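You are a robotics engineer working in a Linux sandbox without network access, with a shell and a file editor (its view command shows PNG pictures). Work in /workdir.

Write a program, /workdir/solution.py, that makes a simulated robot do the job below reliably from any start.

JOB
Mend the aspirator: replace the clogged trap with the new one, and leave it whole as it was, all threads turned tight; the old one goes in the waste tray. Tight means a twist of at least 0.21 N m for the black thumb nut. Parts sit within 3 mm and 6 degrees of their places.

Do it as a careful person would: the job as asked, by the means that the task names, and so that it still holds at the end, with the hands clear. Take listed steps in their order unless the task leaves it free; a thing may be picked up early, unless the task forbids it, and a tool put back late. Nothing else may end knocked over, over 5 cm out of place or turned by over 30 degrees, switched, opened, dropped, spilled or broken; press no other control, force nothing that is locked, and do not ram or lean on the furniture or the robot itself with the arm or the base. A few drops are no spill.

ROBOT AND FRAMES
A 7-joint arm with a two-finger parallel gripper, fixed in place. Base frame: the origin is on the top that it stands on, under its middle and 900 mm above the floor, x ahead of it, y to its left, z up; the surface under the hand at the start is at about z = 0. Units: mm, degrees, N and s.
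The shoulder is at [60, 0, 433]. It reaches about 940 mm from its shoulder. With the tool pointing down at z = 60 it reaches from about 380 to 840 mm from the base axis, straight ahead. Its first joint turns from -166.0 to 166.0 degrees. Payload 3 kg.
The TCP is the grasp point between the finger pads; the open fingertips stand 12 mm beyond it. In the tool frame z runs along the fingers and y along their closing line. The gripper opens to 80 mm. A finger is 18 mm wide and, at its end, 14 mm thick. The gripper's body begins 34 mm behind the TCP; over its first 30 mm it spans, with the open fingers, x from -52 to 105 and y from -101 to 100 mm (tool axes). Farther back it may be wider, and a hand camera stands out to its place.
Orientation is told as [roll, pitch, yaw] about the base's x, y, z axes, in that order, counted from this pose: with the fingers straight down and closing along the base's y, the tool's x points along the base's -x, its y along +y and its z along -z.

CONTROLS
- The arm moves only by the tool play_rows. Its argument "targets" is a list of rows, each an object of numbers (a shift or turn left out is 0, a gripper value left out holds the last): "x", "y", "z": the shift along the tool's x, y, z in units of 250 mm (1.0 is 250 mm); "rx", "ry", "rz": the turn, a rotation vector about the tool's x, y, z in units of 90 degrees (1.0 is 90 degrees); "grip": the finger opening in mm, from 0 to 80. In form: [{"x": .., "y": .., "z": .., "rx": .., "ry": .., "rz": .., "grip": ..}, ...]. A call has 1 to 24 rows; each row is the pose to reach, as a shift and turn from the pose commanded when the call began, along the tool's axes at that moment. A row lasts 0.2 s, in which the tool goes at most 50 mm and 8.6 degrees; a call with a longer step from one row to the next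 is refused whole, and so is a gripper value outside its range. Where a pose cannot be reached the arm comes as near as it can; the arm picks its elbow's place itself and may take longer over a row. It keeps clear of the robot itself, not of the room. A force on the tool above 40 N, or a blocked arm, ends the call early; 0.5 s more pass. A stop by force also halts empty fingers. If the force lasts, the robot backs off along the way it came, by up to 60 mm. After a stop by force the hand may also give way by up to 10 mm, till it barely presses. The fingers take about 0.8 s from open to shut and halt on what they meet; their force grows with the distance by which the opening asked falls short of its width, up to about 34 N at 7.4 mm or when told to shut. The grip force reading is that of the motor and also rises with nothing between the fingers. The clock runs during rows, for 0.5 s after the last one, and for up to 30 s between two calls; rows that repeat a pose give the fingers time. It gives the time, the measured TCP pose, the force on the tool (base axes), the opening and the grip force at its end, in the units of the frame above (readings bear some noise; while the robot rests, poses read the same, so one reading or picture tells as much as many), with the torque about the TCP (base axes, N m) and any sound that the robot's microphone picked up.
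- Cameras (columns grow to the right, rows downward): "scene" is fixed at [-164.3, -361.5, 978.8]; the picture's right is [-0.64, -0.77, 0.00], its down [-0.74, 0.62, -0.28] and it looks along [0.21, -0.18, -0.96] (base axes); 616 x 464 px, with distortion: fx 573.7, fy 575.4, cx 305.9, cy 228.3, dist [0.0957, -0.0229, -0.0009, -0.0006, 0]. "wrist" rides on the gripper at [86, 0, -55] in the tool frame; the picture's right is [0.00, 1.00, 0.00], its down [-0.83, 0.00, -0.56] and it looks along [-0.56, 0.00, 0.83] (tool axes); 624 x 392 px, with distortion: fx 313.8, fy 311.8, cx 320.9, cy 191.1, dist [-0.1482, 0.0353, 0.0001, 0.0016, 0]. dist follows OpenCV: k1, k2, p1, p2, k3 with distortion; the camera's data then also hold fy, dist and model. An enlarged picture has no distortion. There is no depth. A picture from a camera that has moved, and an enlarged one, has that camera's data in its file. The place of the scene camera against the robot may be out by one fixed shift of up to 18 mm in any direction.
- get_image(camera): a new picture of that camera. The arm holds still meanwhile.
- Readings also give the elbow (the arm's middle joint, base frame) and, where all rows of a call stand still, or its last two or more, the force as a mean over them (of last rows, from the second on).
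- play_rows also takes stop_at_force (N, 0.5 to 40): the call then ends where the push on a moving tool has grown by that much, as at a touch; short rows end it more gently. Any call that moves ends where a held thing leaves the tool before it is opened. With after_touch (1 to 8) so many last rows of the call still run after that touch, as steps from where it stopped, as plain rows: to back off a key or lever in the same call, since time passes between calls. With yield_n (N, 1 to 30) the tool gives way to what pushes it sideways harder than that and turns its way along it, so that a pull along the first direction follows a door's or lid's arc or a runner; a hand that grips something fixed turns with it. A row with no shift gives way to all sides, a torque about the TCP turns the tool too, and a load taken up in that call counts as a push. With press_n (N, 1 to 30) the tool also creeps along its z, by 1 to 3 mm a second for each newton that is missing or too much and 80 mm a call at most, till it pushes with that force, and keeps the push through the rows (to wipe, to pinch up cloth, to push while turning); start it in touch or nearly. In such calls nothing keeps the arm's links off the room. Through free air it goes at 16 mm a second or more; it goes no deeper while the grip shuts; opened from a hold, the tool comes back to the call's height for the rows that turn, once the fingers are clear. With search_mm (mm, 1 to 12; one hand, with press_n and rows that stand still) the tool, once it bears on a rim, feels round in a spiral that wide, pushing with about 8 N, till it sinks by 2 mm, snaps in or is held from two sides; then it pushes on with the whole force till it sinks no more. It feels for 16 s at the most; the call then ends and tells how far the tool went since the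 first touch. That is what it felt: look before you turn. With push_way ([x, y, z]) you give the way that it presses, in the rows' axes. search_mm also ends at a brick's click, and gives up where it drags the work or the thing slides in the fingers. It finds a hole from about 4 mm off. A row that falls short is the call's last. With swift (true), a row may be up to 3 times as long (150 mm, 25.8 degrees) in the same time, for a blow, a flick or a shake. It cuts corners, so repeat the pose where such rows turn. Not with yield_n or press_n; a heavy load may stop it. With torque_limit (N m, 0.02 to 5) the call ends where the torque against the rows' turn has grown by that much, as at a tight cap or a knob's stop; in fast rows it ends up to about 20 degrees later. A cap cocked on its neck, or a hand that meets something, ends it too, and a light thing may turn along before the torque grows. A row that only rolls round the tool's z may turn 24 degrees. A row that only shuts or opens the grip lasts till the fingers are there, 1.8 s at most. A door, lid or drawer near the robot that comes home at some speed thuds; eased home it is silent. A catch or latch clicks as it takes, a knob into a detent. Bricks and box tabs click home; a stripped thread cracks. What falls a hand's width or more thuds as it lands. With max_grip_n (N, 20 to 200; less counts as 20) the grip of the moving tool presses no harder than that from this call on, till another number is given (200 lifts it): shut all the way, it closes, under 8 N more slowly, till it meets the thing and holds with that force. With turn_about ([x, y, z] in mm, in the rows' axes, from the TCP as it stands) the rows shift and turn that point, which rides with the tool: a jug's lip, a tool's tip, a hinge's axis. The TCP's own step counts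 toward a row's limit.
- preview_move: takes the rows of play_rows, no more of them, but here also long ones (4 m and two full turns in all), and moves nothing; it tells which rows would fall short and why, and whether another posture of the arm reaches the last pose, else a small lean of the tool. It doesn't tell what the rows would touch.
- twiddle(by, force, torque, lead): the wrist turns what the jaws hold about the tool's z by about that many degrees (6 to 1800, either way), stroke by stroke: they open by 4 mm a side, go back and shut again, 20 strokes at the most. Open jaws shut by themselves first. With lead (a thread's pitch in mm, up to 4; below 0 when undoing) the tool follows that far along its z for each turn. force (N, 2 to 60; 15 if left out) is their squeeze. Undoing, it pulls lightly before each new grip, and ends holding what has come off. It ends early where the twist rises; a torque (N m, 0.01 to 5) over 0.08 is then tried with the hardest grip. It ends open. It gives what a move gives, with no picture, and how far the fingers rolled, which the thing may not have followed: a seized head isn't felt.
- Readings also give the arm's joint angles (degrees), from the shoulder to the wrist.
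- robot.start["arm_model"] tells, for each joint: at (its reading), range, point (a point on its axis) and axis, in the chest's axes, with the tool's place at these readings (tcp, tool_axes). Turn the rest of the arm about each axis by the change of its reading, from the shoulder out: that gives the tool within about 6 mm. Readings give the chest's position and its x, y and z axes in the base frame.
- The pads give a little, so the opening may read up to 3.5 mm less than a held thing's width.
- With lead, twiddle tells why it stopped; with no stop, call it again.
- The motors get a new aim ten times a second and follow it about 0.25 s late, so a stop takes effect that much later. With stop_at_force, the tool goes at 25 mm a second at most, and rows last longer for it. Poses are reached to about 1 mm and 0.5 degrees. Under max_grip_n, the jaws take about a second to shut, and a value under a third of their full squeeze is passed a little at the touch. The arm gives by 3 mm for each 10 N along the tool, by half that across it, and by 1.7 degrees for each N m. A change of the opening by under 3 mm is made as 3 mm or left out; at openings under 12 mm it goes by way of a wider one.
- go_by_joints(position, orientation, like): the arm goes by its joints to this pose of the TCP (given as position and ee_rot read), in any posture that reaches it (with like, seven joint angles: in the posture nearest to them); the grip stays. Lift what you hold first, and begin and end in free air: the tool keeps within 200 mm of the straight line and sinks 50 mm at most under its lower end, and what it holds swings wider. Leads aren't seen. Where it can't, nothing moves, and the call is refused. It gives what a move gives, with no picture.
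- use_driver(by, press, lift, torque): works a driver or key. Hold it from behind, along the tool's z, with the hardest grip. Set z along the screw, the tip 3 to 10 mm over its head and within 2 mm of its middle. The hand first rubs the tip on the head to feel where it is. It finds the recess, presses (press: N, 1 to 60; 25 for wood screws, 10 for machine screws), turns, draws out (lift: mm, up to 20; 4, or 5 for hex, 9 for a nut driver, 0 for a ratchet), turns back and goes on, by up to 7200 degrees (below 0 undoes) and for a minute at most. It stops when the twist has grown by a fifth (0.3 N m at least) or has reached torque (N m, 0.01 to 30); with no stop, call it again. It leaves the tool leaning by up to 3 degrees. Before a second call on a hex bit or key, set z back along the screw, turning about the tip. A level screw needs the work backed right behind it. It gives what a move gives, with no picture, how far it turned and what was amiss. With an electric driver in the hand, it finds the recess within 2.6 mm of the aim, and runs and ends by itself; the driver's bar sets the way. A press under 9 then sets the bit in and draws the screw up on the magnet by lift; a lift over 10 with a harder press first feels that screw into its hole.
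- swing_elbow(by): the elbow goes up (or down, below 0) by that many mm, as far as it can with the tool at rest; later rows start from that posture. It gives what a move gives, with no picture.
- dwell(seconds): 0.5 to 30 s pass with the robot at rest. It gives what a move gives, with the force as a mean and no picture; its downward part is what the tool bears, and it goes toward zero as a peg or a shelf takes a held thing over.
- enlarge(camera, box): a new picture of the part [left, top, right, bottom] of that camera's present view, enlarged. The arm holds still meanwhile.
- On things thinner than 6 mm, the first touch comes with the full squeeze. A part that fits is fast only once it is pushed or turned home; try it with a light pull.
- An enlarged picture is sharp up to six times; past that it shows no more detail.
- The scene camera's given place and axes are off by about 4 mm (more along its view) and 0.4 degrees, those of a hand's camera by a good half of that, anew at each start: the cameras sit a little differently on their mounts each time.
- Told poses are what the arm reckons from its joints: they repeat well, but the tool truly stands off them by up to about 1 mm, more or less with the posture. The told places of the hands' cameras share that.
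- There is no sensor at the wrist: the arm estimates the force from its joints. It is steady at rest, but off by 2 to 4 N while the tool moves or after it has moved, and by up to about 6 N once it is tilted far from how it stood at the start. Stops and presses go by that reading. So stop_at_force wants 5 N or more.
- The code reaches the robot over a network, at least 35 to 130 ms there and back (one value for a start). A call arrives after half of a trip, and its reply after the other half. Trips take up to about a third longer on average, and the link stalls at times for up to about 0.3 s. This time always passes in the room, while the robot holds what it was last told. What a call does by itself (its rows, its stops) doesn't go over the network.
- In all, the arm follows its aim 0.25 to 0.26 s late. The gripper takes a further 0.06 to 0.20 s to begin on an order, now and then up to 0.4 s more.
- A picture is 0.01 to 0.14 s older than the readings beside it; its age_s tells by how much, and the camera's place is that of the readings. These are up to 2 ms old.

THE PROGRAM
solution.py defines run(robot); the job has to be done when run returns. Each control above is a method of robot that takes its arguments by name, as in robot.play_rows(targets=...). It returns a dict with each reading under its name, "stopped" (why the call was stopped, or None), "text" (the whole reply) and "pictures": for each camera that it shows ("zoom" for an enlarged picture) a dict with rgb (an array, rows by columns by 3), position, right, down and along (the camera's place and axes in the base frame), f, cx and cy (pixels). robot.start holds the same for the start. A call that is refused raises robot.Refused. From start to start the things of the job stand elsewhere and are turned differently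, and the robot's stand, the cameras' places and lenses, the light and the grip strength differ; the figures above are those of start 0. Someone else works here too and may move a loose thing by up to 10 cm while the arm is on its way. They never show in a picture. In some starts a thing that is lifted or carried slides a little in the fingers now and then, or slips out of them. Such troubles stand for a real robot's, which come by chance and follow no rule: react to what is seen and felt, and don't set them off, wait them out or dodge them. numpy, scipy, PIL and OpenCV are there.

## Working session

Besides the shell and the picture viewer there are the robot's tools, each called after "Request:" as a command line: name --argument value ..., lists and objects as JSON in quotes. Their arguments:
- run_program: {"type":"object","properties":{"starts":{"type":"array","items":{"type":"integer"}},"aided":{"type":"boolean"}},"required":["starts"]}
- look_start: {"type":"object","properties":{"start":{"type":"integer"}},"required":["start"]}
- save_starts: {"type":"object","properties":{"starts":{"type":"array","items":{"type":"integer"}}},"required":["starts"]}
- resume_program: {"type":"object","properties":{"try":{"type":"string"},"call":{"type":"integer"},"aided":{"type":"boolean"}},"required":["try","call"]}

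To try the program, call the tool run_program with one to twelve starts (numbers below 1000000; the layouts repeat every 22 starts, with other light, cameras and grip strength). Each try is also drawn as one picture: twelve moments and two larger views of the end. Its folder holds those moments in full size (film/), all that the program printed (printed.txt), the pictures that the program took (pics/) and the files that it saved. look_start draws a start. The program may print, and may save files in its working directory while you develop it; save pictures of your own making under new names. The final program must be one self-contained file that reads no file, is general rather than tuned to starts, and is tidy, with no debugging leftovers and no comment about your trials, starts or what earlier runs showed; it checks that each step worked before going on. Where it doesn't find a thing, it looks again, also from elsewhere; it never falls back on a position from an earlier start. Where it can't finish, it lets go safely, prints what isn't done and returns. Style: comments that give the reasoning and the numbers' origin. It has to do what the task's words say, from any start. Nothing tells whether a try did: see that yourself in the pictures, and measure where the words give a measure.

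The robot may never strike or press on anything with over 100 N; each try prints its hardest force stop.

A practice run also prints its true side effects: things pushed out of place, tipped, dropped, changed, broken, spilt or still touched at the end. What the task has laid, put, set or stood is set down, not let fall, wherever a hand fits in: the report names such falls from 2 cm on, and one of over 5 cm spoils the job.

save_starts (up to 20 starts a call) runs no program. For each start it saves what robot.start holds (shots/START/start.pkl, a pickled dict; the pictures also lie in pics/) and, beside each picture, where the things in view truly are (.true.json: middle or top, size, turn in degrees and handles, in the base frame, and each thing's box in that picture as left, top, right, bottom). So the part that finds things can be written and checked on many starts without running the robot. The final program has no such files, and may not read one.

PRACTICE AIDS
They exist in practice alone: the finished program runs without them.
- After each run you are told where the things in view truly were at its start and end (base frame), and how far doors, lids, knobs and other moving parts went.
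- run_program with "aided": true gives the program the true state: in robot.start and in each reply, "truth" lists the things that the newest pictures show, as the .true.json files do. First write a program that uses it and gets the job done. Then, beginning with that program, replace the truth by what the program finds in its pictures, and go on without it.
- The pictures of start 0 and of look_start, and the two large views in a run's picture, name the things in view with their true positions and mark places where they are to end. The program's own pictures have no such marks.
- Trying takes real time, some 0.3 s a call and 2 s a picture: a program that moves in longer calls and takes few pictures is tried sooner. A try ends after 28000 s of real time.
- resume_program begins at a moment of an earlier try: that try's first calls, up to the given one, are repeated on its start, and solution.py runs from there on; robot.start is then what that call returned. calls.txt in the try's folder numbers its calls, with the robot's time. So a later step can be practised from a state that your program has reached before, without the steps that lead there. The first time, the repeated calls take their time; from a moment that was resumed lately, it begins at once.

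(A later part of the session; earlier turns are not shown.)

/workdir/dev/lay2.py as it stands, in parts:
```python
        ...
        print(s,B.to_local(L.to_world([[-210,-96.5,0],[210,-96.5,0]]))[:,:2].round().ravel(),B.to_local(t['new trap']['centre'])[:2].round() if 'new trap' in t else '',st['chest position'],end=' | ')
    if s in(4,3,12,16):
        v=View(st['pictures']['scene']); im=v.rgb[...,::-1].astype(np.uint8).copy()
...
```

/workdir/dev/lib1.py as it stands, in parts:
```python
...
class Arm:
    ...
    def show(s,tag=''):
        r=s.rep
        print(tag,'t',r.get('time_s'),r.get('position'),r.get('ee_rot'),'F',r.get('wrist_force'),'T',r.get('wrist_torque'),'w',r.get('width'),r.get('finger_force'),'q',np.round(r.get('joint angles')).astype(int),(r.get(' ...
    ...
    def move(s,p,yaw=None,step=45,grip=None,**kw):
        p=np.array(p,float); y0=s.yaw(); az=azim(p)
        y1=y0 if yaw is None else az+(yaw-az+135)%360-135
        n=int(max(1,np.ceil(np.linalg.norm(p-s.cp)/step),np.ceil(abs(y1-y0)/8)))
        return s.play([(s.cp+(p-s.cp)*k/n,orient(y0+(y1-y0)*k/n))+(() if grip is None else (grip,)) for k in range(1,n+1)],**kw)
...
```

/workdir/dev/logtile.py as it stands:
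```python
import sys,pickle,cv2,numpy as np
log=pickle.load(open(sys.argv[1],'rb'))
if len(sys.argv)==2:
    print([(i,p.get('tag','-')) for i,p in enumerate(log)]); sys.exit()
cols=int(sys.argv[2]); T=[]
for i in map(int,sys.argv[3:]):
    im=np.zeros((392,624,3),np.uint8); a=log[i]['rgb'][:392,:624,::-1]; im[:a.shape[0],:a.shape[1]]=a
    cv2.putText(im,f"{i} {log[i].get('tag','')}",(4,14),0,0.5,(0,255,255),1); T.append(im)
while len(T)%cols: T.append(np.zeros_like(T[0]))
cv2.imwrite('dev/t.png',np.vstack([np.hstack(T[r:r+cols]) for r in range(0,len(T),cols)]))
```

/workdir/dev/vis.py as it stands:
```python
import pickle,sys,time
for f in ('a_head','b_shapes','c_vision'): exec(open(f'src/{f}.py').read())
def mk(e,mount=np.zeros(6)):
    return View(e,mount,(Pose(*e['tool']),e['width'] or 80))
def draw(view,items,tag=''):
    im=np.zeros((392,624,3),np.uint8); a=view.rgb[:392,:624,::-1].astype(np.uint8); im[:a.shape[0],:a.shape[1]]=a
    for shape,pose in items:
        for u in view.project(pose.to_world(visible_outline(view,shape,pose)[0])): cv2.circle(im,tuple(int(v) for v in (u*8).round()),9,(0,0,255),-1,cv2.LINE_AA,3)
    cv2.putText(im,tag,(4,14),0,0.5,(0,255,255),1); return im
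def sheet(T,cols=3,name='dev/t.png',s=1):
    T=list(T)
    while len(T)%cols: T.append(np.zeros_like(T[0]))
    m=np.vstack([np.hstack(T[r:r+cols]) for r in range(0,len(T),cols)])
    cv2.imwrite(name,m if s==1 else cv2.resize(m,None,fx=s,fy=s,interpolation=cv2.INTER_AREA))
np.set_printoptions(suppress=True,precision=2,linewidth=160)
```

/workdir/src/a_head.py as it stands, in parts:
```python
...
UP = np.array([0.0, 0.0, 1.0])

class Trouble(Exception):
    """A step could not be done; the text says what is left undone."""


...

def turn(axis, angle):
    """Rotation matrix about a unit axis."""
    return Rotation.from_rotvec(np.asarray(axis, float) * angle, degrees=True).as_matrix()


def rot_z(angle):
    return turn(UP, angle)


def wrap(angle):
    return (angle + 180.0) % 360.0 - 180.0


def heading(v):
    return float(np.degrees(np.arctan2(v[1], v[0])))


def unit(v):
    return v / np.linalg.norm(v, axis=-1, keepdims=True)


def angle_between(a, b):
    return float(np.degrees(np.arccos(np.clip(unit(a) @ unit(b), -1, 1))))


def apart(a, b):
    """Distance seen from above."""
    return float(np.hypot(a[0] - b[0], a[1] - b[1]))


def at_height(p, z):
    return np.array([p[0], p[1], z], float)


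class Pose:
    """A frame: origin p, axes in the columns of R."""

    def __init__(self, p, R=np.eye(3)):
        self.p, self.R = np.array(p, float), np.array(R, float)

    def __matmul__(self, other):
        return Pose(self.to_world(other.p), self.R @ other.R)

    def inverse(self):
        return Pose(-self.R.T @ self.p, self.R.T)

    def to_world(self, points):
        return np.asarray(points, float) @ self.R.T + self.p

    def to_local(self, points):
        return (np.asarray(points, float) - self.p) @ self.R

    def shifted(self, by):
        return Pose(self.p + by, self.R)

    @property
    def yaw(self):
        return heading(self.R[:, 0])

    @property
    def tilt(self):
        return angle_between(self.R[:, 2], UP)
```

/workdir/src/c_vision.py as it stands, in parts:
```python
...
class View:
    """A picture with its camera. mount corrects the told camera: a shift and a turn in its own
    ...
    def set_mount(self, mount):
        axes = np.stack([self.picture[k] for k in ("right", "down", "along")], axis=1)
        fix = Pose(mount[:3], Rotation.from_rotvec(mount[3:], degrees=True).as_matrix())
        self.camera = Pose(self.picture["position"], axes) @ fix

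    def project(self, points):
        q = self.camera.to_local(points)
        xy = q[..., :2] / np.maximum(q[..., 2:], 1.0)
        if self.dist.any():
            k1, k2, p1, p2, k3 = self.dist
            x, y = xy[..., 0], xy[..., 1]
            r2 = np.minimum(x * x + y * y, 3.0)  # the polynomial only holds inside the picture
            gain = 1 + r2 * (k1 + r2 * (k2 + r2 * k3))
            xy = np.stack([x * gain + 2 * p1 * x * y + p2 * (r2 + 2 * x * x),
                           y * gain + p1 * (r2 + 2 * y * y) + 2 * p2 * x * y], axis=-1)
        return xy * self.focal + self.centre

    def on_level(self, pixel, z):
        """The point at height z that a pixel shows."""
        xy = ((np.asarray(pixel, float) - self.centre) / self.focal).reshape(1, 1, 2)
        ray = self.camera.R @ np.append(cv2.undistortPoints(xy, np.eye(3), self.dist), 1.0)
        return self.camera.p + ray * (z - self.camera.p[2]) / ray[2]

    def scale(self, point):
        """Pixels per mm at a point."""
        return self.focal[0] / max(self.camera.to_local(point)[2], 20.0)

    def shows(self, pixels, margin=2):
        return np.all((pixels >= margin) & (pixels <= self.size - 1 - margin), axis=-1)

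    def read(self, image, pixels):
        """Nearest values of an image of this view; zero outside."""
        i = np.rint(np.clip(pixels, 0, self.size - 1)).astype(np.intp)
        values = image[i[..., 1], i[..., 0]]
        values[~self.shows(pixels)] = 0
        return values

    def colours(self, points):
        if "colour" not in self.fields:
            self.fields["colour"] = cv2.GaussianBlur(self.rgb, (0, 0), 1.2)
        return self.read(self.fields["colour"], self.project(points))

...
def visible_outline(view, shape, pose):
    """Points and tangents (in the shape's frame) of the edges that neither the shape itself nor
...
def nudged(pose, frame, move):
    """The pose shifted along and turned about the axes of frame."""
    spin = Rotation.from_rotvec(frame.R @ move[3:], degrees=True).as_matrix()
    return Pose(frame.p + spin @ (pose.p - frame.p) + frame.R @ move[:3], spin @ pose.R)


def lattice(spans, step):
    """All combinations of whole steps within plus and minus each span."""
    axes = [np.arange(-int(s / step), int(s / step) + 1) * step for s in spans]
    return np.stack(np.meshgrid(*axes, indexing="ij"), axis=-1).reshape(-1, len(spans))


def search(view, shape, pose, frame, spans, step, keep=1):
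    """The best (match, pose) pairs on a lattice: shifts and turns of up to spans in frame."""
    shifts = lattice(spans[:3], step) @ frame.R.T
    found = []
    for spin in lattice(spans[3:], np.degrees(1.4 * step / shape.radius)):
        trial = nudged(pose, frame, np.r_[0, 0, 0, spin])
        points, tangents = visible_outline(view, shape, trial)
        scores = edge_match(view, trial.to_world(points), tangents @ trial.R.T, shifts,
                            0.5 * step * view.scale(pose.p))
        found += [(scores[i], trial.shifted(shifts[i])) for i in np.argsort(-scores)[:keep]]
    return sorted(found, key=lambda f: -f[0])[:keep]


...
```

View /workdir/dev/t.png

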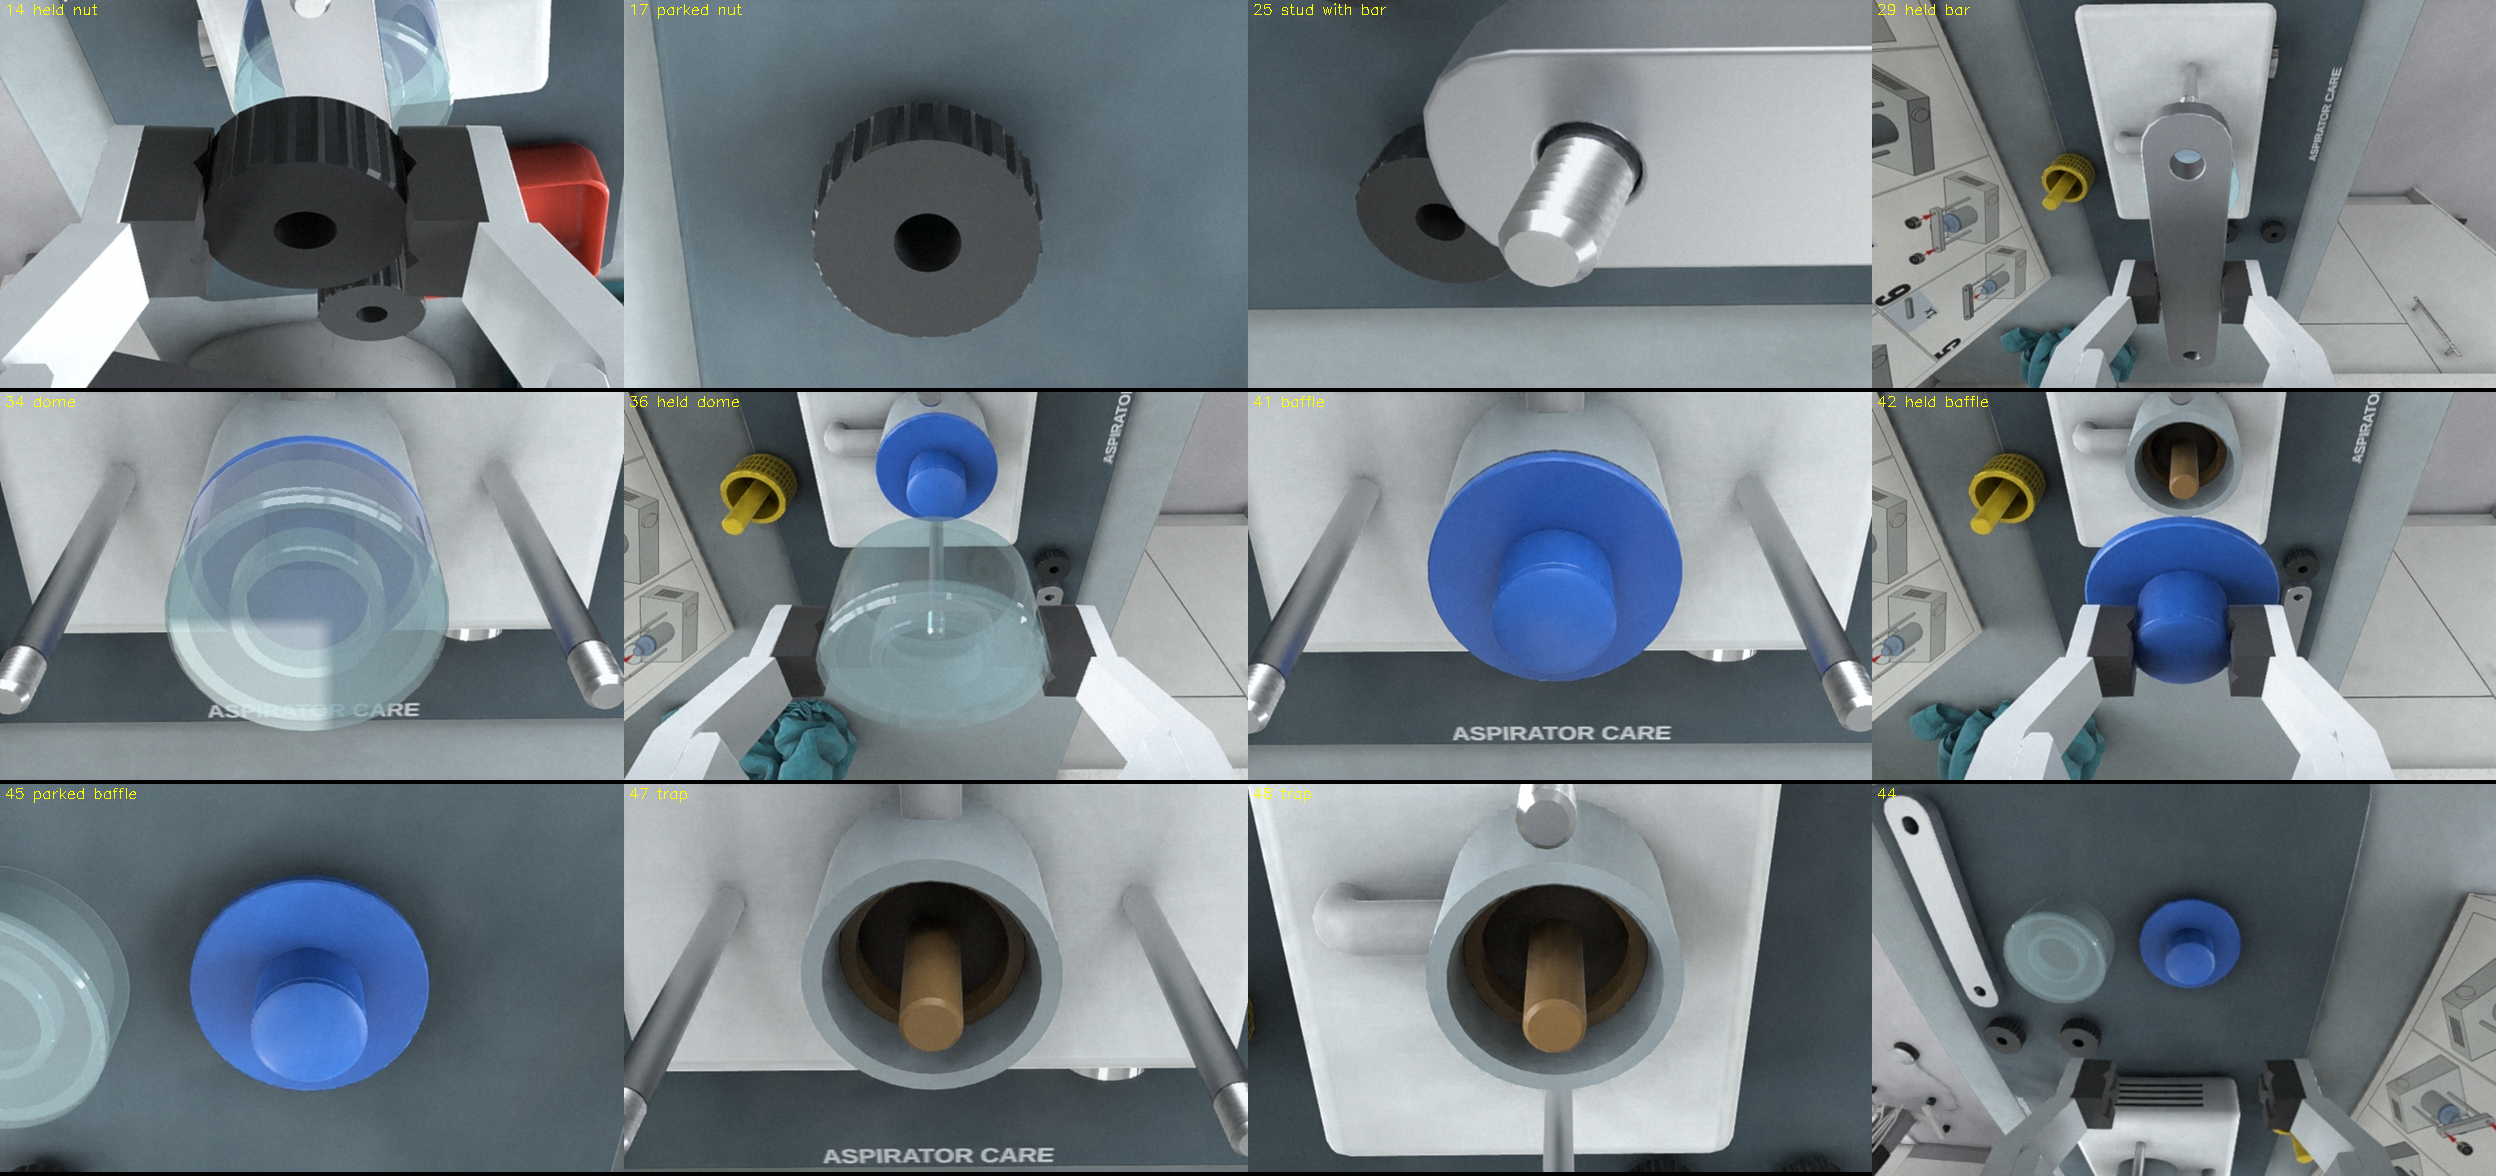

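```bash
cd /workdir && sed -i 's/if s in(4,3,12,16)/if s in(4,3,12,15)/; s/^print(st\[.arm_model.\])//' dev/lay2.py && python3 dev/lay2.py >/dev/null && echo ok
```

```text
ok
```

View /workdir/dev/t.png

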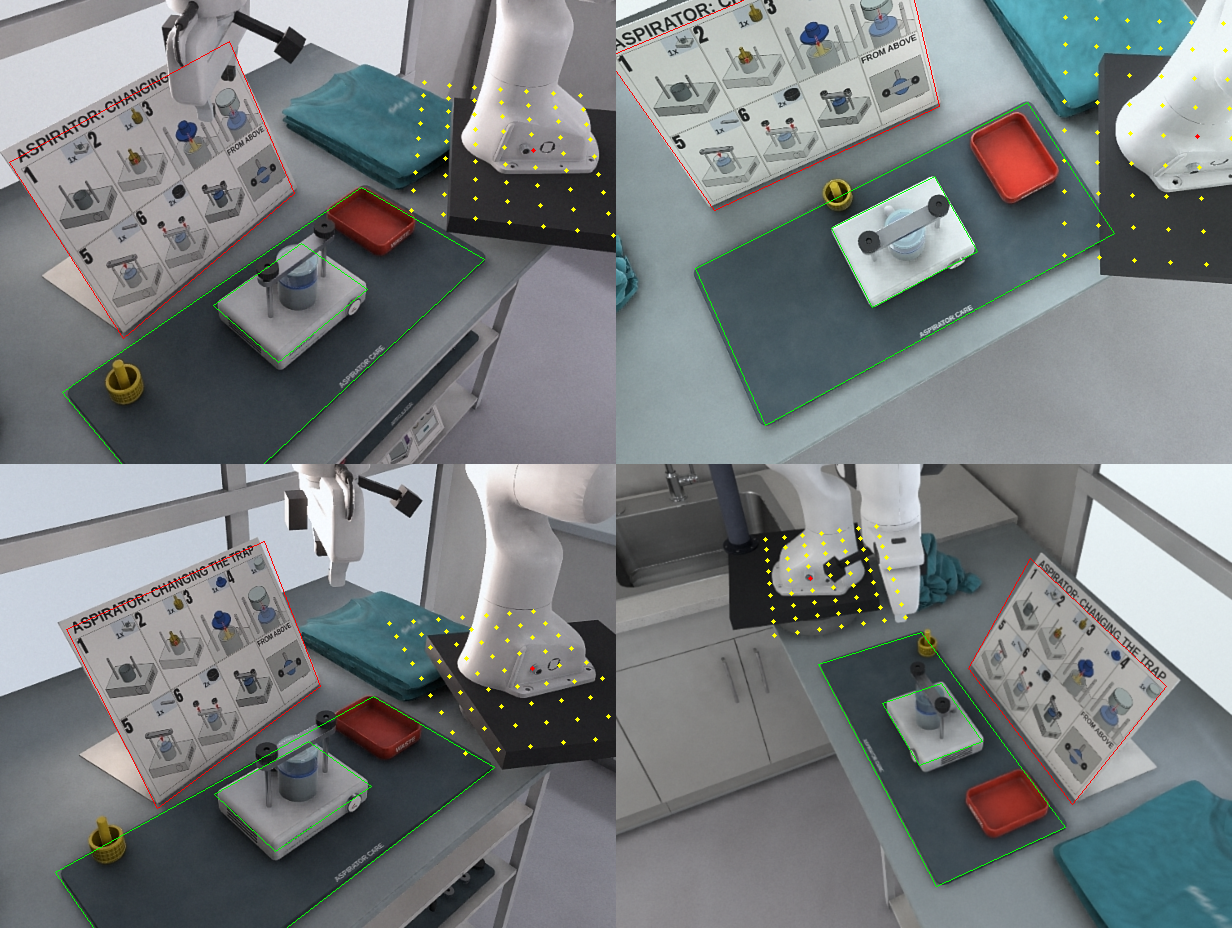

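```bash
cd /workdir && python3 - <<'E'
import pickle,numpy as np
L=pickle.load(open('runs/008_start4/log.pkl','rb'))
for i in (0,1,2): print({k:(np.round(v,3) if k!='rgb' else v.shape) for k,v in L[i].items() if k in('rgb','position','right','down','along','f','fy','cx','cy')})
M=pickle.load(open('runs/009_start4/log.pkl','rb'))
print([(i,p.get('tag')) for i,p in enumerate(M) if 'tag' in p])
E
grep -h -i "stop" runs/009_start4/printed.txt | cut -c1-260 | head -5; tail -3 runs/009_start4/calls.txt | cut -c1-200; python3 dev/logtile.py runs/009_start4/log.pkl 3 1 2 3 4 8 9
```

```text
{'position': array([391.2, 232.7, 304.8]), 'right': array([ 0.743,  0.669, -0.004]), 'down': array([ 0.555, -0.613,  0.562]), 'along': array([ 0.374, -0.42 , -0.827]), 'f': np.float64(313.8), 'cx': np.float64(320.9), 'cy': np.float64(191.1), 'fy': np.float64(311.8), 'rgb': (392, 624, 3)}
{'position': array([391.2, 232.8, 304.9]), 'right': array([ 0.743,  0.67 , -0.003]), 'down': array([ 0.555, -0.613,  0.562]), 'along': array([ 0.374, -0.419, -0.828]), 'f': np.float64(1335.4), 'cx': np.float64(-135.6), 'cy': np.float64(375.3), 'rgb': (388, 624, 3)}
{'position': array([391. , 232.8, 305.1]), 'right': array([ 0.743,  0.67 , -0.002]), 'down': array([ 0.555, -0.614,  0.561]), 'along': array([ 0.374, -0.418, -0.828]), 'f': np.float64(1212.8), 'cx': np.float64(742.3), 'cy': np.float64(490.3), 'rgb': (388, 624, 3)}
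[(1, 'old open'), (2, 'held old'), (9, 'new'), (10, 'held new'), (11, 'held new'), (13, 'new in'), (14, 'held baffle'), (16, 'baffle in'), (17, 'held dome'), (19, 'dome in'), (20, 'held bar'), (22, 'bar in'), (23, 'held nut'), (29, 'held nut')]
tray t 291.3 [287.0, 19.1, 72.5] [0.0, 14.0, 5.5] F [1.2, -0.4, -1.4] T [0.06, 0.2, -0.05] w 12.0 43.9 q [-112  -36  142  161   84   28  -59] stopped in row 6: the force on the tool changed by as much as was asked; the commanded pos 
down t 333.8 [434.9, 179.0, 111.0] [-3.1, 2.0, 28.0] F [1.7, 0.8, 0.3] T [0.05, 0.16, -0.01] w 0.0 0.0 q [-113  -30  149  146   47   16  -35] stopped in row 13: the force on the tool passed its limit at 43 N (the readings are from a 
down t 389.3 [434.7, 183.0, 118.0] [0.3, 0.1, 31.9] F [1.2, 0.3, 0.6] T [-0.08, 0.18, 0.06] w 58.0 44.0 q [-92 -39 130 143  73  30 -57] stopped in row 9: the force on the tool changed by as much as was asked; the commanded pos 
down t 406.6 [434.8, 183.1, 166.3] [0.3, 0.1, 31.9] F [0.7, -0.1, 3.4] T [0.0, 0.24, -0.04] w 23.2 44.4 q [-83 -32 119 147  62  32 -49] stopped in row 4: the force on the tool changed by as much as was asked; the commanded pos 
down t 436.3 [480.5, 212.0, 165.9] [-0.1, 0.1, -156.4] F [0.2, 0.2, 2.8] T [0.12, 0.22, 0.3] w 26.9 44.4 q [-115  -23  147  141   33   23 -200] stopped in row 4: the force on the tool changed by as much as was asked; the commanded pos 
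380 625.4 s twiddle
381 625.4 s get_image
382 626.4 s play_rows
```

```bash
cd /workdir && python3 - <<'E'
s=open('src/a_head.py').read()
s=s.replace('''class Trouble(Exception):
    """A step could not be done; the text says what is left undone."""
''','''class Mishap(Exception):
    """Something went wrong that another attempt may put right."""


class Trouble(Exception):
    """The job cannot go on."""
''')
s=s.replace('''def turn(axis, angle):
    """Rotation matrix about a unit axis."""
    return Rotation.from_rotvec(np.asarray(axis, float) * angle, degrees=True).as_matrix()


def rot_z(angle):
    return turn(UP, angle)
''','''def turn(vector):
    """The matrix of a rotation vector."""
    return Rotation.from_rotvec(vector, degrees=True).as_matrix()


def turn_vector(R):
    return Rotation.from_matrix(R).as_rotvec(degrees=True)


def rot_y(angle):
    return turn([0.0, angle, 0.0])


def rot_z(angle):
    return turn(angle * UP)
''')
s=s.replace('''class Pose:''','''def lattice(spans, step):
    """All combinations of whole steps within plus and minus each span."""
    axes = [np.arange(-int(s / step), int(s / step) + 1) * step for s in spans]
    return np.stack(np.meshgrid(*axes, indexing="ij"), axis=-1).reshape(-1, len(spans))


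def outside_box(points, half):
    """Distance, seen from above, from a rectangle round the origin; below zero inside."""
    q = np.abs(points[..., :2]) - half
    return np.linalg.norm(np.maximum(q, 0), axis=-1) + np.minimum(q.max(axis=-1), 0)


class Pose:''')
s=s.replace('''        return Pose(self.p + by, self.R)
''','''        return Pose(self.p + by, self.R)

    def raised(self, by):
        return self.shifted(by * UP)
''')
open('src/a_head.py','w').write(s)

s=open('src/c_vision.py').read()
a=s.index('def lattice'); b=s.index('def search')
s=s[:a]+s[b:]
s=s.replace('''        fix = Pose(mount[:3], Rotation.from_rotvec(mount[3:], degrees=True).as_matrix())
        self.camera = Pose(self.picture["position"], axes) @ fix
''','''        self.camera = Pose(self.picture["position"], axes) @ Pose(mount[:3], turn(mount[3:]))
''')
s=s.replace("spin = Rotation.from_rotvec(frame.R @ move[3:], degrees=True).as_matrix()","spin = turn(frame.R @ move[3:])")
a=s.index('    def on_level'); b=s.index('    def scale')
s=s[:a]+s[b:]
s=s.replace("np.degrees(1.4 * step / shape.radius)","np.degrees(1.4 * step / max(shape.radius, shape.height))")
s=s.replace('''        return xy * self.focal + self.centre
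''','''        return np.where(q[..., 2:] > 1, xy * self.focal + self.centre, -1e3)
''')
s=s.replace("r2 = np.minimum(x * x + y * y, 3.0)  # the polynomial only holds inside the picture","r2 = np.minimum(x * x + y * y, 2.0)  # the polynomial only holds inside the picture")
s+='''

def ramp(value, low, high):
    return np.clip((value - low) / (high - low), 0, 1)


def likeness(colour, rgb):
    """How much (0 to 1) pixels look like a named colour. Shares of the three channels are used,
    since the light's strength varies."""
    r, g, b = np.moveaxis(rgb / (rgb.sum(axis=-1, keepdims=True) + 10), -1, 0)
    if colour == "red":
        return ramp(r - g, 0.15, 0.3)
    if colour == "yellow":
        return ramp(g - b, 0.12, 0.24) * ramp(g - 0.65 * r, 0, 0.04)
    if colour == "brown":
        return ramp(r - b, 0.08, 0.16) * ramp(g - b, 0.03, 0.07) * ramp(0.85 * r - g, 0, 0.03)
    if colour == "blue":
        return ramp(b - g, 0.08, 0.16)
    return 1 - ramp(np.maximum(np.abs(r - g), np.abs(g - b)), 0.1, 0.2)  # black, steel, clear


def colour_match(view, shape, pose, colour):
    points = pose.to_world(shape.body)
    seen = view.shows(view.project(points))
    return float(likeness(colour, view.colours(points[seen])).mean()) if seen.any() else 0.0


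def find_board(view):
    """The board's frame, to about 20 mm, and how convincing it is (at most 3): the place and turn
    at which a light aspirator on a dark board has a red tray beside it."""
    def level(span, z):
        points = lattice([span, span, 0], 10) + z * UP
        return points.reshape(span // 5 + 1, -1, 3)

    def light(z):
        ratio = (view.colours(level(900, z)).sum(axis=-1) + 1) / (np.median(view.rgb.sum(axis=-1)) + 1)
        return np.clip(np.log(ratio) / 0.5, -1, 1) * view.shows(view.project(level(900, z)))

    def mean_over(image, mask):
        return cv2.filter2D(image.astype(np.float32), -1, np.float32(mask / mask.sum()),
                            borderType=cv2.BORDER_CONSTANT)

    top, ground = light(BASE_TOP), light(BOARD_TOP)
    red = likeness("red", view.colours(level(900, 25)))
    best = (-np.inf, None)
    for yaw in range(0, 360, 3):
        local = level(340, 0) @ rot_z(yaw)
        base = outside_box(local - BASE_MIDDLE, BASE_HALF)
        tray = outside_box(local - TRAY_PLACE, TRAY.half)
        bare = (outside_box(local, BOARD_HALF) < 0) & (base > 10) & (tray > 0)
        score = mean_over(top, base < 0) - mean_over(ground, bare) + mean_over(red, tray < 0)
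        if score.max() > best[0]:
            best = (score.max(), Pose(level(900, 0).reshape(-1, 3)[score.argmax()], rot_z(yaw)))
    return best[1], float(best[0])
'''
open('src/c_vision.py','w').write(s)
E
cat > src/b_shapes.py <<'E'

# ------------------------------------------------------------------------------------ shapes
# A shape has its origin in the middle of its foot. It gives its edges (outline), what it hides
# (contains), points inside it (body) and its plan as a rounded rectangle (half, corner).

def circle(radius, z, count, centre=(0.0, 0.0), start=0.0, sweep=360.0):
    """Points and tangents of a level circle or arc."""
    a = np.radians(start + (np.arange(count) + 0.5) * sweep / count)
    cos, sin, zero = np.cos(a), np.sin(a), np.zeros(count)
    return (np.stack([centre[0] + radius * cos, centre[1] + radius * sin, zero + z], axis=1),
            np.stack([-sin, cos, zero], axis=1))


def line(a, b, count):
    a, b = np.array(a, float), np.array(b, float)
    return a + ((np.arange(count) + 0.5) / count)[:, None] * (b - a), np.tile(unit(b - a), (count, 1))


def joined(curves):
    return np.vstack([c[0] for c in curves]), np.vstack([c[1] for c in curves])


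def rounded_box(half, corner, z):
    """Points and tangents, some 4 mm apart, of a level rectangle with round corners."""
    x, y = np.array(half) - corner
    centres = np.array([[x, y, z], [-x, y, z], [-x, -y, z], [x, -y, z]])
    curves = []
    for k in range(4):
        a, b = centres[[k - 1, k]] + corner * rot_z(90 * k)[:, 0]
        curves.append(circle(corner, z, 5, centres[k], 90 * k, 90))
        if apart(a, b) > 4:
            curves.append(line(a, b, int(apart(a, b) / 4)))
    return joined(curves)


class Round:
    """A turned part: solid drums (radius, from z, to z) and the circles (radius, z) that show."""

    def __init__(self, drums, circles):
        self.drums, self.circles = drums, circles
        self.radius = self.corner = max(d[0] for d in drums)
        self.half = np.array([self.radius, self.radius])
        self.height = max(d[2] for d in drums)
        self.body = np.vstack([circle(0.6 * r, (low + 3 * high) / 4, 8)[0] for r, low, high in drums])

    def outline(self, eye):
        curves = [circle(r, z, int(24 + 1.2 * r)) for r, z in self.circles]
        for r, low, high in self.drums:
            distance = np.hypot(eye[0], eye[1])
            if high - low > 9 and distance > 1.5 * r:
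                for side in (-1, 1):
                    a = np.arctan2(eye[1], eye[0]) + side * np.arccos(r / distance)
                    x, y = r * np.cos(a), r * np.sin(a)
                    curves.append(line((x, y, low + 1), (x, y, high - 2), int((high - low) / 3)))
        return joined(curves)

    def contains(self, points):
        r, z = np.hypot(points[..., 0], points[..., 1]), points[..., 2]
        return np.any([(r < radius - 0.4) & (z > low + 0.3) & (z < high - 0.3)
                       for radius, low, high in self.drums], axis=0)


class Bar:
    """The clamp bar, with round ends and a hole for each stud."""
    half, corner, radius, height = np.array([68.0, 12.0]), 12.0, 68.0, 10.0
    body = lattice([40, 0, 0], 10) + 5 * UP

    def outline(self, eye):
        face = self.height if eye[2] > 0 else 0.0
        return joined([rounded_box(self.half, self.corner, z) for z in (0.0, self.height)]
                      + [circle(4.8, face, 24, (side * STUD_X, 0)) for side in (-1, 1)])

    def contains(self, points):
        return ((outside_box(points, self.half - self.corner) < self.corner - 0.4)
                & (np.abs(points[..., 2] - 5) < 4.7))


class Tray:
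    """The waste tray; only its rim is looked for."""
    half, corner, radius, height = np.array([50.0, 65.0]), 14.0, 80.0, 28.0
    body = lattice([30, 45, 0], 15) + 15 * UP

    def outline(self, eye):
        return joined([rounded_box(self.half - wall, self.corner - wall, self.height) for wall in (0, 3)])

    def contains(self, points):
        return np.zeros(points.shape[:-1], bool)


class Group:
    """Shapes, each with its offset, that are looked for as one."""

    def __init__(self, members):
        self.members = [(shape, np.array(offset, float)) for shape, offset in members]
        self.radius = max(shape.radius for shape, _ in members)
        self.height = 0.0

    def outline(self, eye):
        curves = [(shape.outline(eye - offset), offset) for shape, offset in self.members]
        return joined([(points + offset, tangents) for (points, tangents), offset in curves])

    def contains(self, points):
        return np.any([shape.contains(points - offset) for shape, offset in self.members], axis=0)


# The kit's measures. The board's frame has its origin at z = 0 under the housing's axis, x along
# the studs toward the tray and y toward the leaflet.
BOARD_TOP, BOARD_HALF = 8.0, np.array([310.0, 135.0])
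BASE_TOP, BASE_MIDDLE, BASE_HALF = 50.0, np.array([0.0, 7.5, 0.0]), np.array([92.0, 70.5])
TRAY_PLACE, TRAY_FLOOR = np.array([225.0, 50.0, BOARD_TOP]), 12.0
STUD_X, STUD_TIP, HOUSING_RIM = 54.0, 153.3, 99.5
BAR_SEAT, NUT_SEAT = 131.0, 141.0
PITCH, THREAD_START = 1.25, 148.7  # a nut whose foot is at this height just meets the thread

NUT = Round([(14.7, 4, 16), (8, 0, 4)], [(14.55, 16), (4.33, 16), (14.7, 4.5)])
DOME = Round([(29, 0, 28)], [(29, 26.9), (29, 0)])
BAFFLE = Round([(23, 0, 8.5), (29, 8.5, 11.5), (13, 11.5, 31)], [(29.2, 11), (13, 30.2), (13, 11.5)])
TRAP = Round([(22, 0, 30), (6.5, 30, 63)], [(22, 30), (18, 30), (22, 2), (5.5, 63)])
BAR, TRAY = Bar(), Tray()
CLAMP = Group([(BAR, (0, 0, BAR_SEAT)), (NUT, (-STUD_X, 0, NUT_SEAT)), (NUT, (STUD_X, 0, NUT_SEAT))])
E
cat > dev/h1.py <<'E'
exec(open('dev/vis.py').read())
import json
for s in range(40):
    t={x['name']:x for x in json.load(open(f'shots/{s}/pics/000_scene.true.json'))['things']}
    st=pickle.load(open(f'shots/{s}/start.pkl','rb')); b=t['clamp bar']
    t0=time.time(); B,sc=find_board(View(st['pictures']['scene'])); B2,sc2=find_board(View(st['pictures']['wrist']))
    print(s,round(apart(B.p,b['centre'])),round(wrap(B.yaw-b['yaw'])),round(sc,1),'w',round(apart(B2.p,b['centre'])),round(wrap(B2.yaw-b['yaw'])),round(sc2,1),end=' | ')
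print(time.time()-t0)
E
python3 dev/h1.py
```

```text
0 4 1 2.1 w 674 16 1.2 | 1 5 0 2.2 w 9 3 1.8 | 2 5 2 2.3 w 9 2 1.4 | 3 17 1 1.9 w 285 -5 0.7 | 4 6 1 2.2 w 14 1 0.9 | 5 18 2 1.8 w 8 -1 2.2 | 6 9 2 2.2 w 8 2 1.9 | 7 12 -2 2.0 w 11 1 1.6 | 8 5 -1 2.1 w 5 2 1.9 | 9 4 2 1.8 w 6 2 0.9 | 10 11 -1 2.2 w 834 80 1.2 | 11 7 1 2.2 w 682 -122 0.4 | 12 12 1 1.7 w 3 1 0.8 | 13 12 0 1.9 w 12 -3 1.9 | 14 11 -2 2.1 w 1 -2 2.0 | 15 7 2 2.0 w 8 2 2.0 | 16 7 1 1.9 w 3 1 2.1 | 17 11 1 2.0 w 1 1 2.0 | 18 15 0 2.2 w 2 0 2.2 | 19 11 0 2.2 w 1 0 1.6 | 20 18 -2 2.0 w 9 1 2.1 | 21 6 1 2.3 w 11 1 0.9 | 22 4 1 2.3 w 9 1 1.3 | 23 9 0 2.1 w 13 -3 1.0 | 24 5 2 2.0 w 5 -1 1.0 | 25 17 1 1.9 w 801 73 0.9 | 26 5 1 2.1 w 5 1 0.9 | 27 24 -1 1.7 w 842 -70 0.9 | 28 2 2 2.2 w 2 -1 2.0 | 29 11 1 2.3 w 819 73 1.0 | 30 11 -1 2.3 w 5 -1 1.8 | 31 13 -1 2.2 w 4 2 0.8 | 32 4 2 2.1 w 6 -1 2.0 | 33 35 1 1.6 w 706 -143 0.6 | 34 3 1 2.1 w 3 -2 0.8 | 35 13 0 2.2 w 4 0 1.6 | 36 1 1 2.2 w 9 1 1.5 | 37 5 2 2.0 w 746 59 1.1 | 38 11 1 2.0 w 929 103 1.1 | 39 11 1 2.1 w 1 1 2.1 | 1.171945333480835
```

```bash
cd /workdir && cat > src/d_arm.py <<'E'

# --------------------------------------------------------------------------------------- arm

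DOWN = np.diag([-1.0, 1.0, -1.0])  # the tool's axes at roll, pitch and yaw 0
SHOULDER = np.array([60.0, 0.0, 433.0])
UPPER_ARM, FOREARM, WRIST_BACK, WRIST_ASIDE = 326.6, 392.8, 207.0, 88.0  # from the arm's model
# Shoulder to wrist. The elbow's stops are at 201 and 719; under about 250 the arm evades the
# near one by swinging its elbow over.
SPAN_MIN, SPAN_MAX = 250.0, 700.0
# The tool's yaw, counted from the arm's azimuth: the last joint's range less 14 degrees.
ROLL_MIN, ROLL_MAX = -105.0, 195.0


def azimuth(p):
    return heading(p - SHOULDER)


def attitude(yaw, pitch=0.0):
    """The tool pointing down, then pitched about the line along which the fingers close."""
    return rot_z(yaw) @ rot_y(pitch) @ DOWN


def yaw_and_tilt(tool):
    """The tool's yaw, unwrapped as the last joint has it, and the rotation vector that tilts it."""
    back = -tool.R[:, 2]
    tilt = unit(np.cross(UP, back) + 1e-12) * angle_between(UP, back)
    yaw = heading((turn(-tilt) @ tool.R @ DOWN)[:, 0])
    middle = azimuth(tool.p) + (ROLL_MIN + ROLL_MAX) / 2
    return middle + wrap(yaw - middle), tilt


def wrist_span(tool):
    flange = tool.p - WRIST_BACK * tool.R[:, 2] - SHOULDER
    along = flange @ tool.R[:, 2]
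    return float(np.hypot(np.sqrt(max(flange @ flange - along ** 2, 0)) - WRIST_ASIDE, along))


def reachable(tool):
    roll = yaw_and_tilt(tool)[0] - azimuth(tool.p)
    return SPAN_MIN <= wrist_span(tool) <= SPAN_MAX and ROLL_MIN <= roll <= ROLL_MAX


def leaned(tool):
    """The pose, leaned in the arm's plane as little as brings the wrist within reach."""
    axis = rot_z(azimuth(tool.p))[:, 1] * (1 if wrist_span(tool) < SPAN_MIN else -1)
    for angle in np.arange(0, 50, 0.5):
        trial = Pose(tool.p, turn(angle * axis) @ tool.R)
        if SPAN_MIN <= wrist_span(trial) <= SPAN_MAX:
            break
    return trial


def plain_posture(tool):
    """Joint angles with the elbow up in the arm's plane. The bent links add 14.6 degrees at the
    shoulder and 26.8 at the elbow."""
    yaw, tilt = yaw_and_tilt(tool)
    plane = rot_z(azimuth(tool.p))
    lean = float(tilt @ plane[:, 1])
    wrist = plane.T @ (tool.p - SHOULDER) + rot_y(lean) @ [-WRIST_ASIDE, 0, WRIST_BACK]

    def corner(a, b, opposite):
        return np.degrees(np.arccos(np.clip((a * a + b * b - opposite ** 2) / (2 * a * b), -1, 1)))

    span = np.linalg.norm(wrist)
    shoulder = angle_between(wrist, UP) - corner(UPPER_ARM, span, FOREARM) - 14.6
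    elbow = 180 + 26.8 - corner(UPPER_ARM, FOREARM, span)
    return [azimuth(tool.p), float(shoulder), 0.0, float(elbow), 0.0,
            float(180 - shoulder - elbow + lean), azimuth(tool.p) - yaw]


class Arm:
    """Moves and pictures. tool is the measured pose; aim is the commanded one, from which the
    robot counts its rows."""

    def __init__(self, robot):
        self.robot = robot
        self.least_width = None  # while something is held: under this the jaws have lost it
        self.mount = np.zeros(6)
        self.note(robot.start)
        self.aim = self.tool
        self.lens = robot.start["pictures"]["wrist"]
        self.lens_in_tool = self.tool.inverse() @ View(self.lens).camera

    def note(self, reply):
        self.reply, self.width = reply, reply["width"]
        turned = Rotation.from_euler("xyz", reply["ee_rot"], degrees=True).as_matrix()
        self.tool = Pose(reply["position"], turned @ DOWN)

    def check_hold(self):
        if self.least_width is not None and self.width < self.least_width:
            self.least_width = None
            raise Mishap("it slipped out of the fingers")

    def send(self, rows, end, **options):
        """Play rows that end at the pose end. Tells whether a touch that was felt for ended them."""
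        self.note(self.robot.play_rows(targets=rows, **options))
        stopped = self.reply["stopped"]
        if not stopped:
            self.aim = end
        elif "on the row" in stopped and np.linalg.norm(end.p - self.aim.p) > 0.1:
            way = unit(end.p - self.aim.p)
            self.aim = self.aim.shifted(way * ((self.tool.p - self.aim.p) @ way))
        else:
            self.aim = self.tool
        self.check_hold()
        if stopped and "stop_at_force" not in options:
            raise Mishap(stopped)
        return bool(stopped)

    def play(self, poses, opening=None, **options):
        for first in range(0, len(poses), 18):  # 18 rows of 8 degrees stay under half a turn
            batch, rows = poses[first:first + 18], []
            for pose in batch:
                step = self.aim.inverse() @ pose
                values = np.r_[step.p / 250, turn_vector(step.R) / 90]
                rows.append(dict(zip(("x", "y", "z", "rx", "ry", "rz"), values.round(6).tolist())))
            if opening is not None:
                rows[0]["grip"] = float(opening)
            if self.send(rows, batch[-1], **options):
                return True
        return False

    def move(self, goal, step=40.0, opening=None, **options):
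        """Go straight to a pose in rows of at most step mm, leaning where the reach calls for it."""
        start = self.aim
        (yaw0, tilt0), (yaw1, tilt1) = yaw_and_tilt(start), yaw_and_tilt(goal)
        count = int(max(np.linalg.norm(goal.p - start.p) / step, abs(yaw1 - yaw0) / 8)) + 1
        for count in range(count, count + 40):
            poses = [leaned(Pose(start.p + t * (goal.p - start.p),
                                 turn(tilt0 + t * (tilt1 - tilt0)) @ attitude(yaw0 + t * (yaw1 - yaw0))))
                     for t in np.arange(1, count + 1) / count]
            if all(np.linalg.norm(turn_vector(a.R.T @ b.R)) < 8.3 for a, b in zip([start] + poses, poses)):
                break
        return self.play(poses, opening, **options)

    def rise(self, by, **options):
        return self.move(self.aim.raised(by), **options)

    def travel(self, goal, height, opening=None):
        """Up to a height, over, and down to the goal."""
        if apart(self.aim.p, goal.p) > 15 or angle_between(self.aim.R[:, 0], goal.R[:, 0]) > 15:
            if self.aim.p[2] < height - 1:
                self.rise(height - self.aim.p[2])
            self.move(Pose(at_height(goal.p, max(height, goal.p[2])), goal.R), opening=opening)
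            self.straighten()
        if np.linalg.norm(self.aim.p - goal.p) > 0.01 or opening is not None:
            self.move(goal, opening=opening)

    def straighten(self):
        """If the elbow has swung far aside, bring it back: the arm reaches less from there."""
        if abs(self.reply["joint angles"][2]) < 45:
            return
        goal = self.aim
        self.rise(80)
        angles = Rotation.from_matrix(self.aim.R @ DOWN).as_euler("xyz", degrees=True)
        try:
            self.note(self.robot.go_by_joints(position=self.aim.p.tolist(), orientation=angles.tolist(),
                                              like=plain_posture(self.aim)))
            self.aim = self.tool
        except self.robot.Refused:
            pass
        self.move(goal)

    def settle(self, goal):
        """Reach a pose to 0.4 mm. The joints stick by about 1 mm, so the tool closes in on a
        shrinking spiral, and what error is left is aimed off."""
        aim = goal
        self.move(goal, step=15)
        for _ in range(3):
            self.play([aim.shifted(rot_z(137.5 * k)[:, 0] * 0.3 * (6 - k)) for k in range(7)])
            if apart(self.tool.p, goal.p) < 0.4:
                return
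            aim = aim.shifted(0.6 * at_height(goal.p - self.tool.p, 0))

    def grip(self, opening, **options):
        self.send([{"grip": float(opening)}], self.aim, **options)

    def roll(self, angle, opening=None, **options):
        """Set the jaws, then turn about the tool's axis, anticlockwise as seen from above."""
        count = int(np.ceil(abs(angle) / 23.9))
        rows = [] if opening is None else [{"grip": float(opening)}]
        rows += [{"rz": -angle / 90 * k / count} for k in range(1, count + 1)]
        self.send(rows, self.aim @ Pose(np.zeros(3), rot_z(-angle)), **options)

    def hand_view(self, picture):
        return View(picture, self.mount, (self.tool, self.width))

    def look(self):
        return self.hand_view(self.robot.get_image(camera="wrist")["pictures"]["wrist"])

    def zoom(self, shape, pose, margin):
        """An enlarged picture of where a shape is expected, with margin mm round it."""
        view = View(self.lens)
        view.camera = self.tool @ self.lens_in_tool
        points = pose.to_world(shape.outline(pose.to_local(view.camera.p))[0])
        pixels = np.clip(view.project(points), 0, view.size)
        low, high = pixels.min(axis=0), pixels.max(axis=0)
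        share = np.max((high - low + 2 * margin * view.scale(points.mean(axis=0))) / view.size)
        half = np.clip(share, 1 / 6, 0.99) * view.size / 2  # sharp up to six times
        middle = np.clip((low + high) / 2, half, view.size - half)
        box = [int(v) for v in np.r_[middle - half, middle + half]]
        return self.hand_view(self.robot.enlarge(camera="wrist", box=box)["pictures"]["zoom"])
E
cat > src/e_space.py <<'E'

# ------------------------------------------------------------------------------- parts, room

class Part:
    """A loose thing. seat is the height of its foot in the stack; hold is the TCP's height over
    its foot when it is gripped, and width what the jaws then read. entry is how far over its seat
    it first meets the stack."""

    def __init__(self, name, shape, colour, seat=0.0, hold=0.0, width=0.0, entry=0.0, stud=0.0):
        self.name, self.shape, self.colour = name, shape, colour
        self.place, self.hold, self.width, self.entry = np.array([stud, 0.0, seat]), hold, width, entry
        self.opening = min(width + 18, 80.0)
        self.pose = None     # where it was last seen
        self.in_hand = None  # its pose in the tool's frame, while it is held
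        self.last_grasp = None  # the tool's pose when it was last let go


class Block:
    """Something to keep clear of: a rounded rectangle, solid up to the height top."""

    def __init__(self, pose, half, corner, top):
        self.pose, self.core, self.corner, self.top = pose, np.array(half) - corner, corner, top

    def distance(self, points):
        """Heights are known about three times as well as places, and count so much more."""
        beside = outside_box(self.pose.to_local(points), self.core) - self.corner
        return np.maximum(beside, 3 * (points[..., 2] - self.top))


def block_of(part):
    pose, shape = part.pose, part.shape
    return Block(pose, shape.half, shape.corner, pose.p[2] + shape.height)


def fixed_blocks(board):
    return [Block(board @ Pose(BASE_MIDDLE - [0, 5, 0]), BASE_HALF + [0, 5], 5, BASE_TOP),  # with its dial
            Block(board, [70, 16], 16, NUT_SEAT + NUT.height),
            Block(board @ Pose([0, 14, 0]), [30, 44], 30, BAR_SEAT),  # housing and hose
            Block(Pose([-50, 0, 0]), [200, 240], 0, 100)]  # the robot's own stand


def clearance(points, board, blocks):
    """The least distance of each set of points from the blocks and from the leaflet, whose foot is
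    at least 155 mm behind the housing and which leans back by 0.4 of its height."""
    local = board.to_local(points)
    leaflet = 155 + 0.4 * local[..., 2] - local[..., 1]
    return np.min([leaflet] + [block.distance(points) for block in blocks], axis=0).min(axis=-1)


def hand_points(opening):
    """The hand's underside in the tool's frame: fingers, body and camera."""
    fingers = [(x, side * (opening / 2 + out), z) for x in (-10, 10) for side in (-1, 1)
               for out, z in ((0, 12), (14, 12), (26, -10))]
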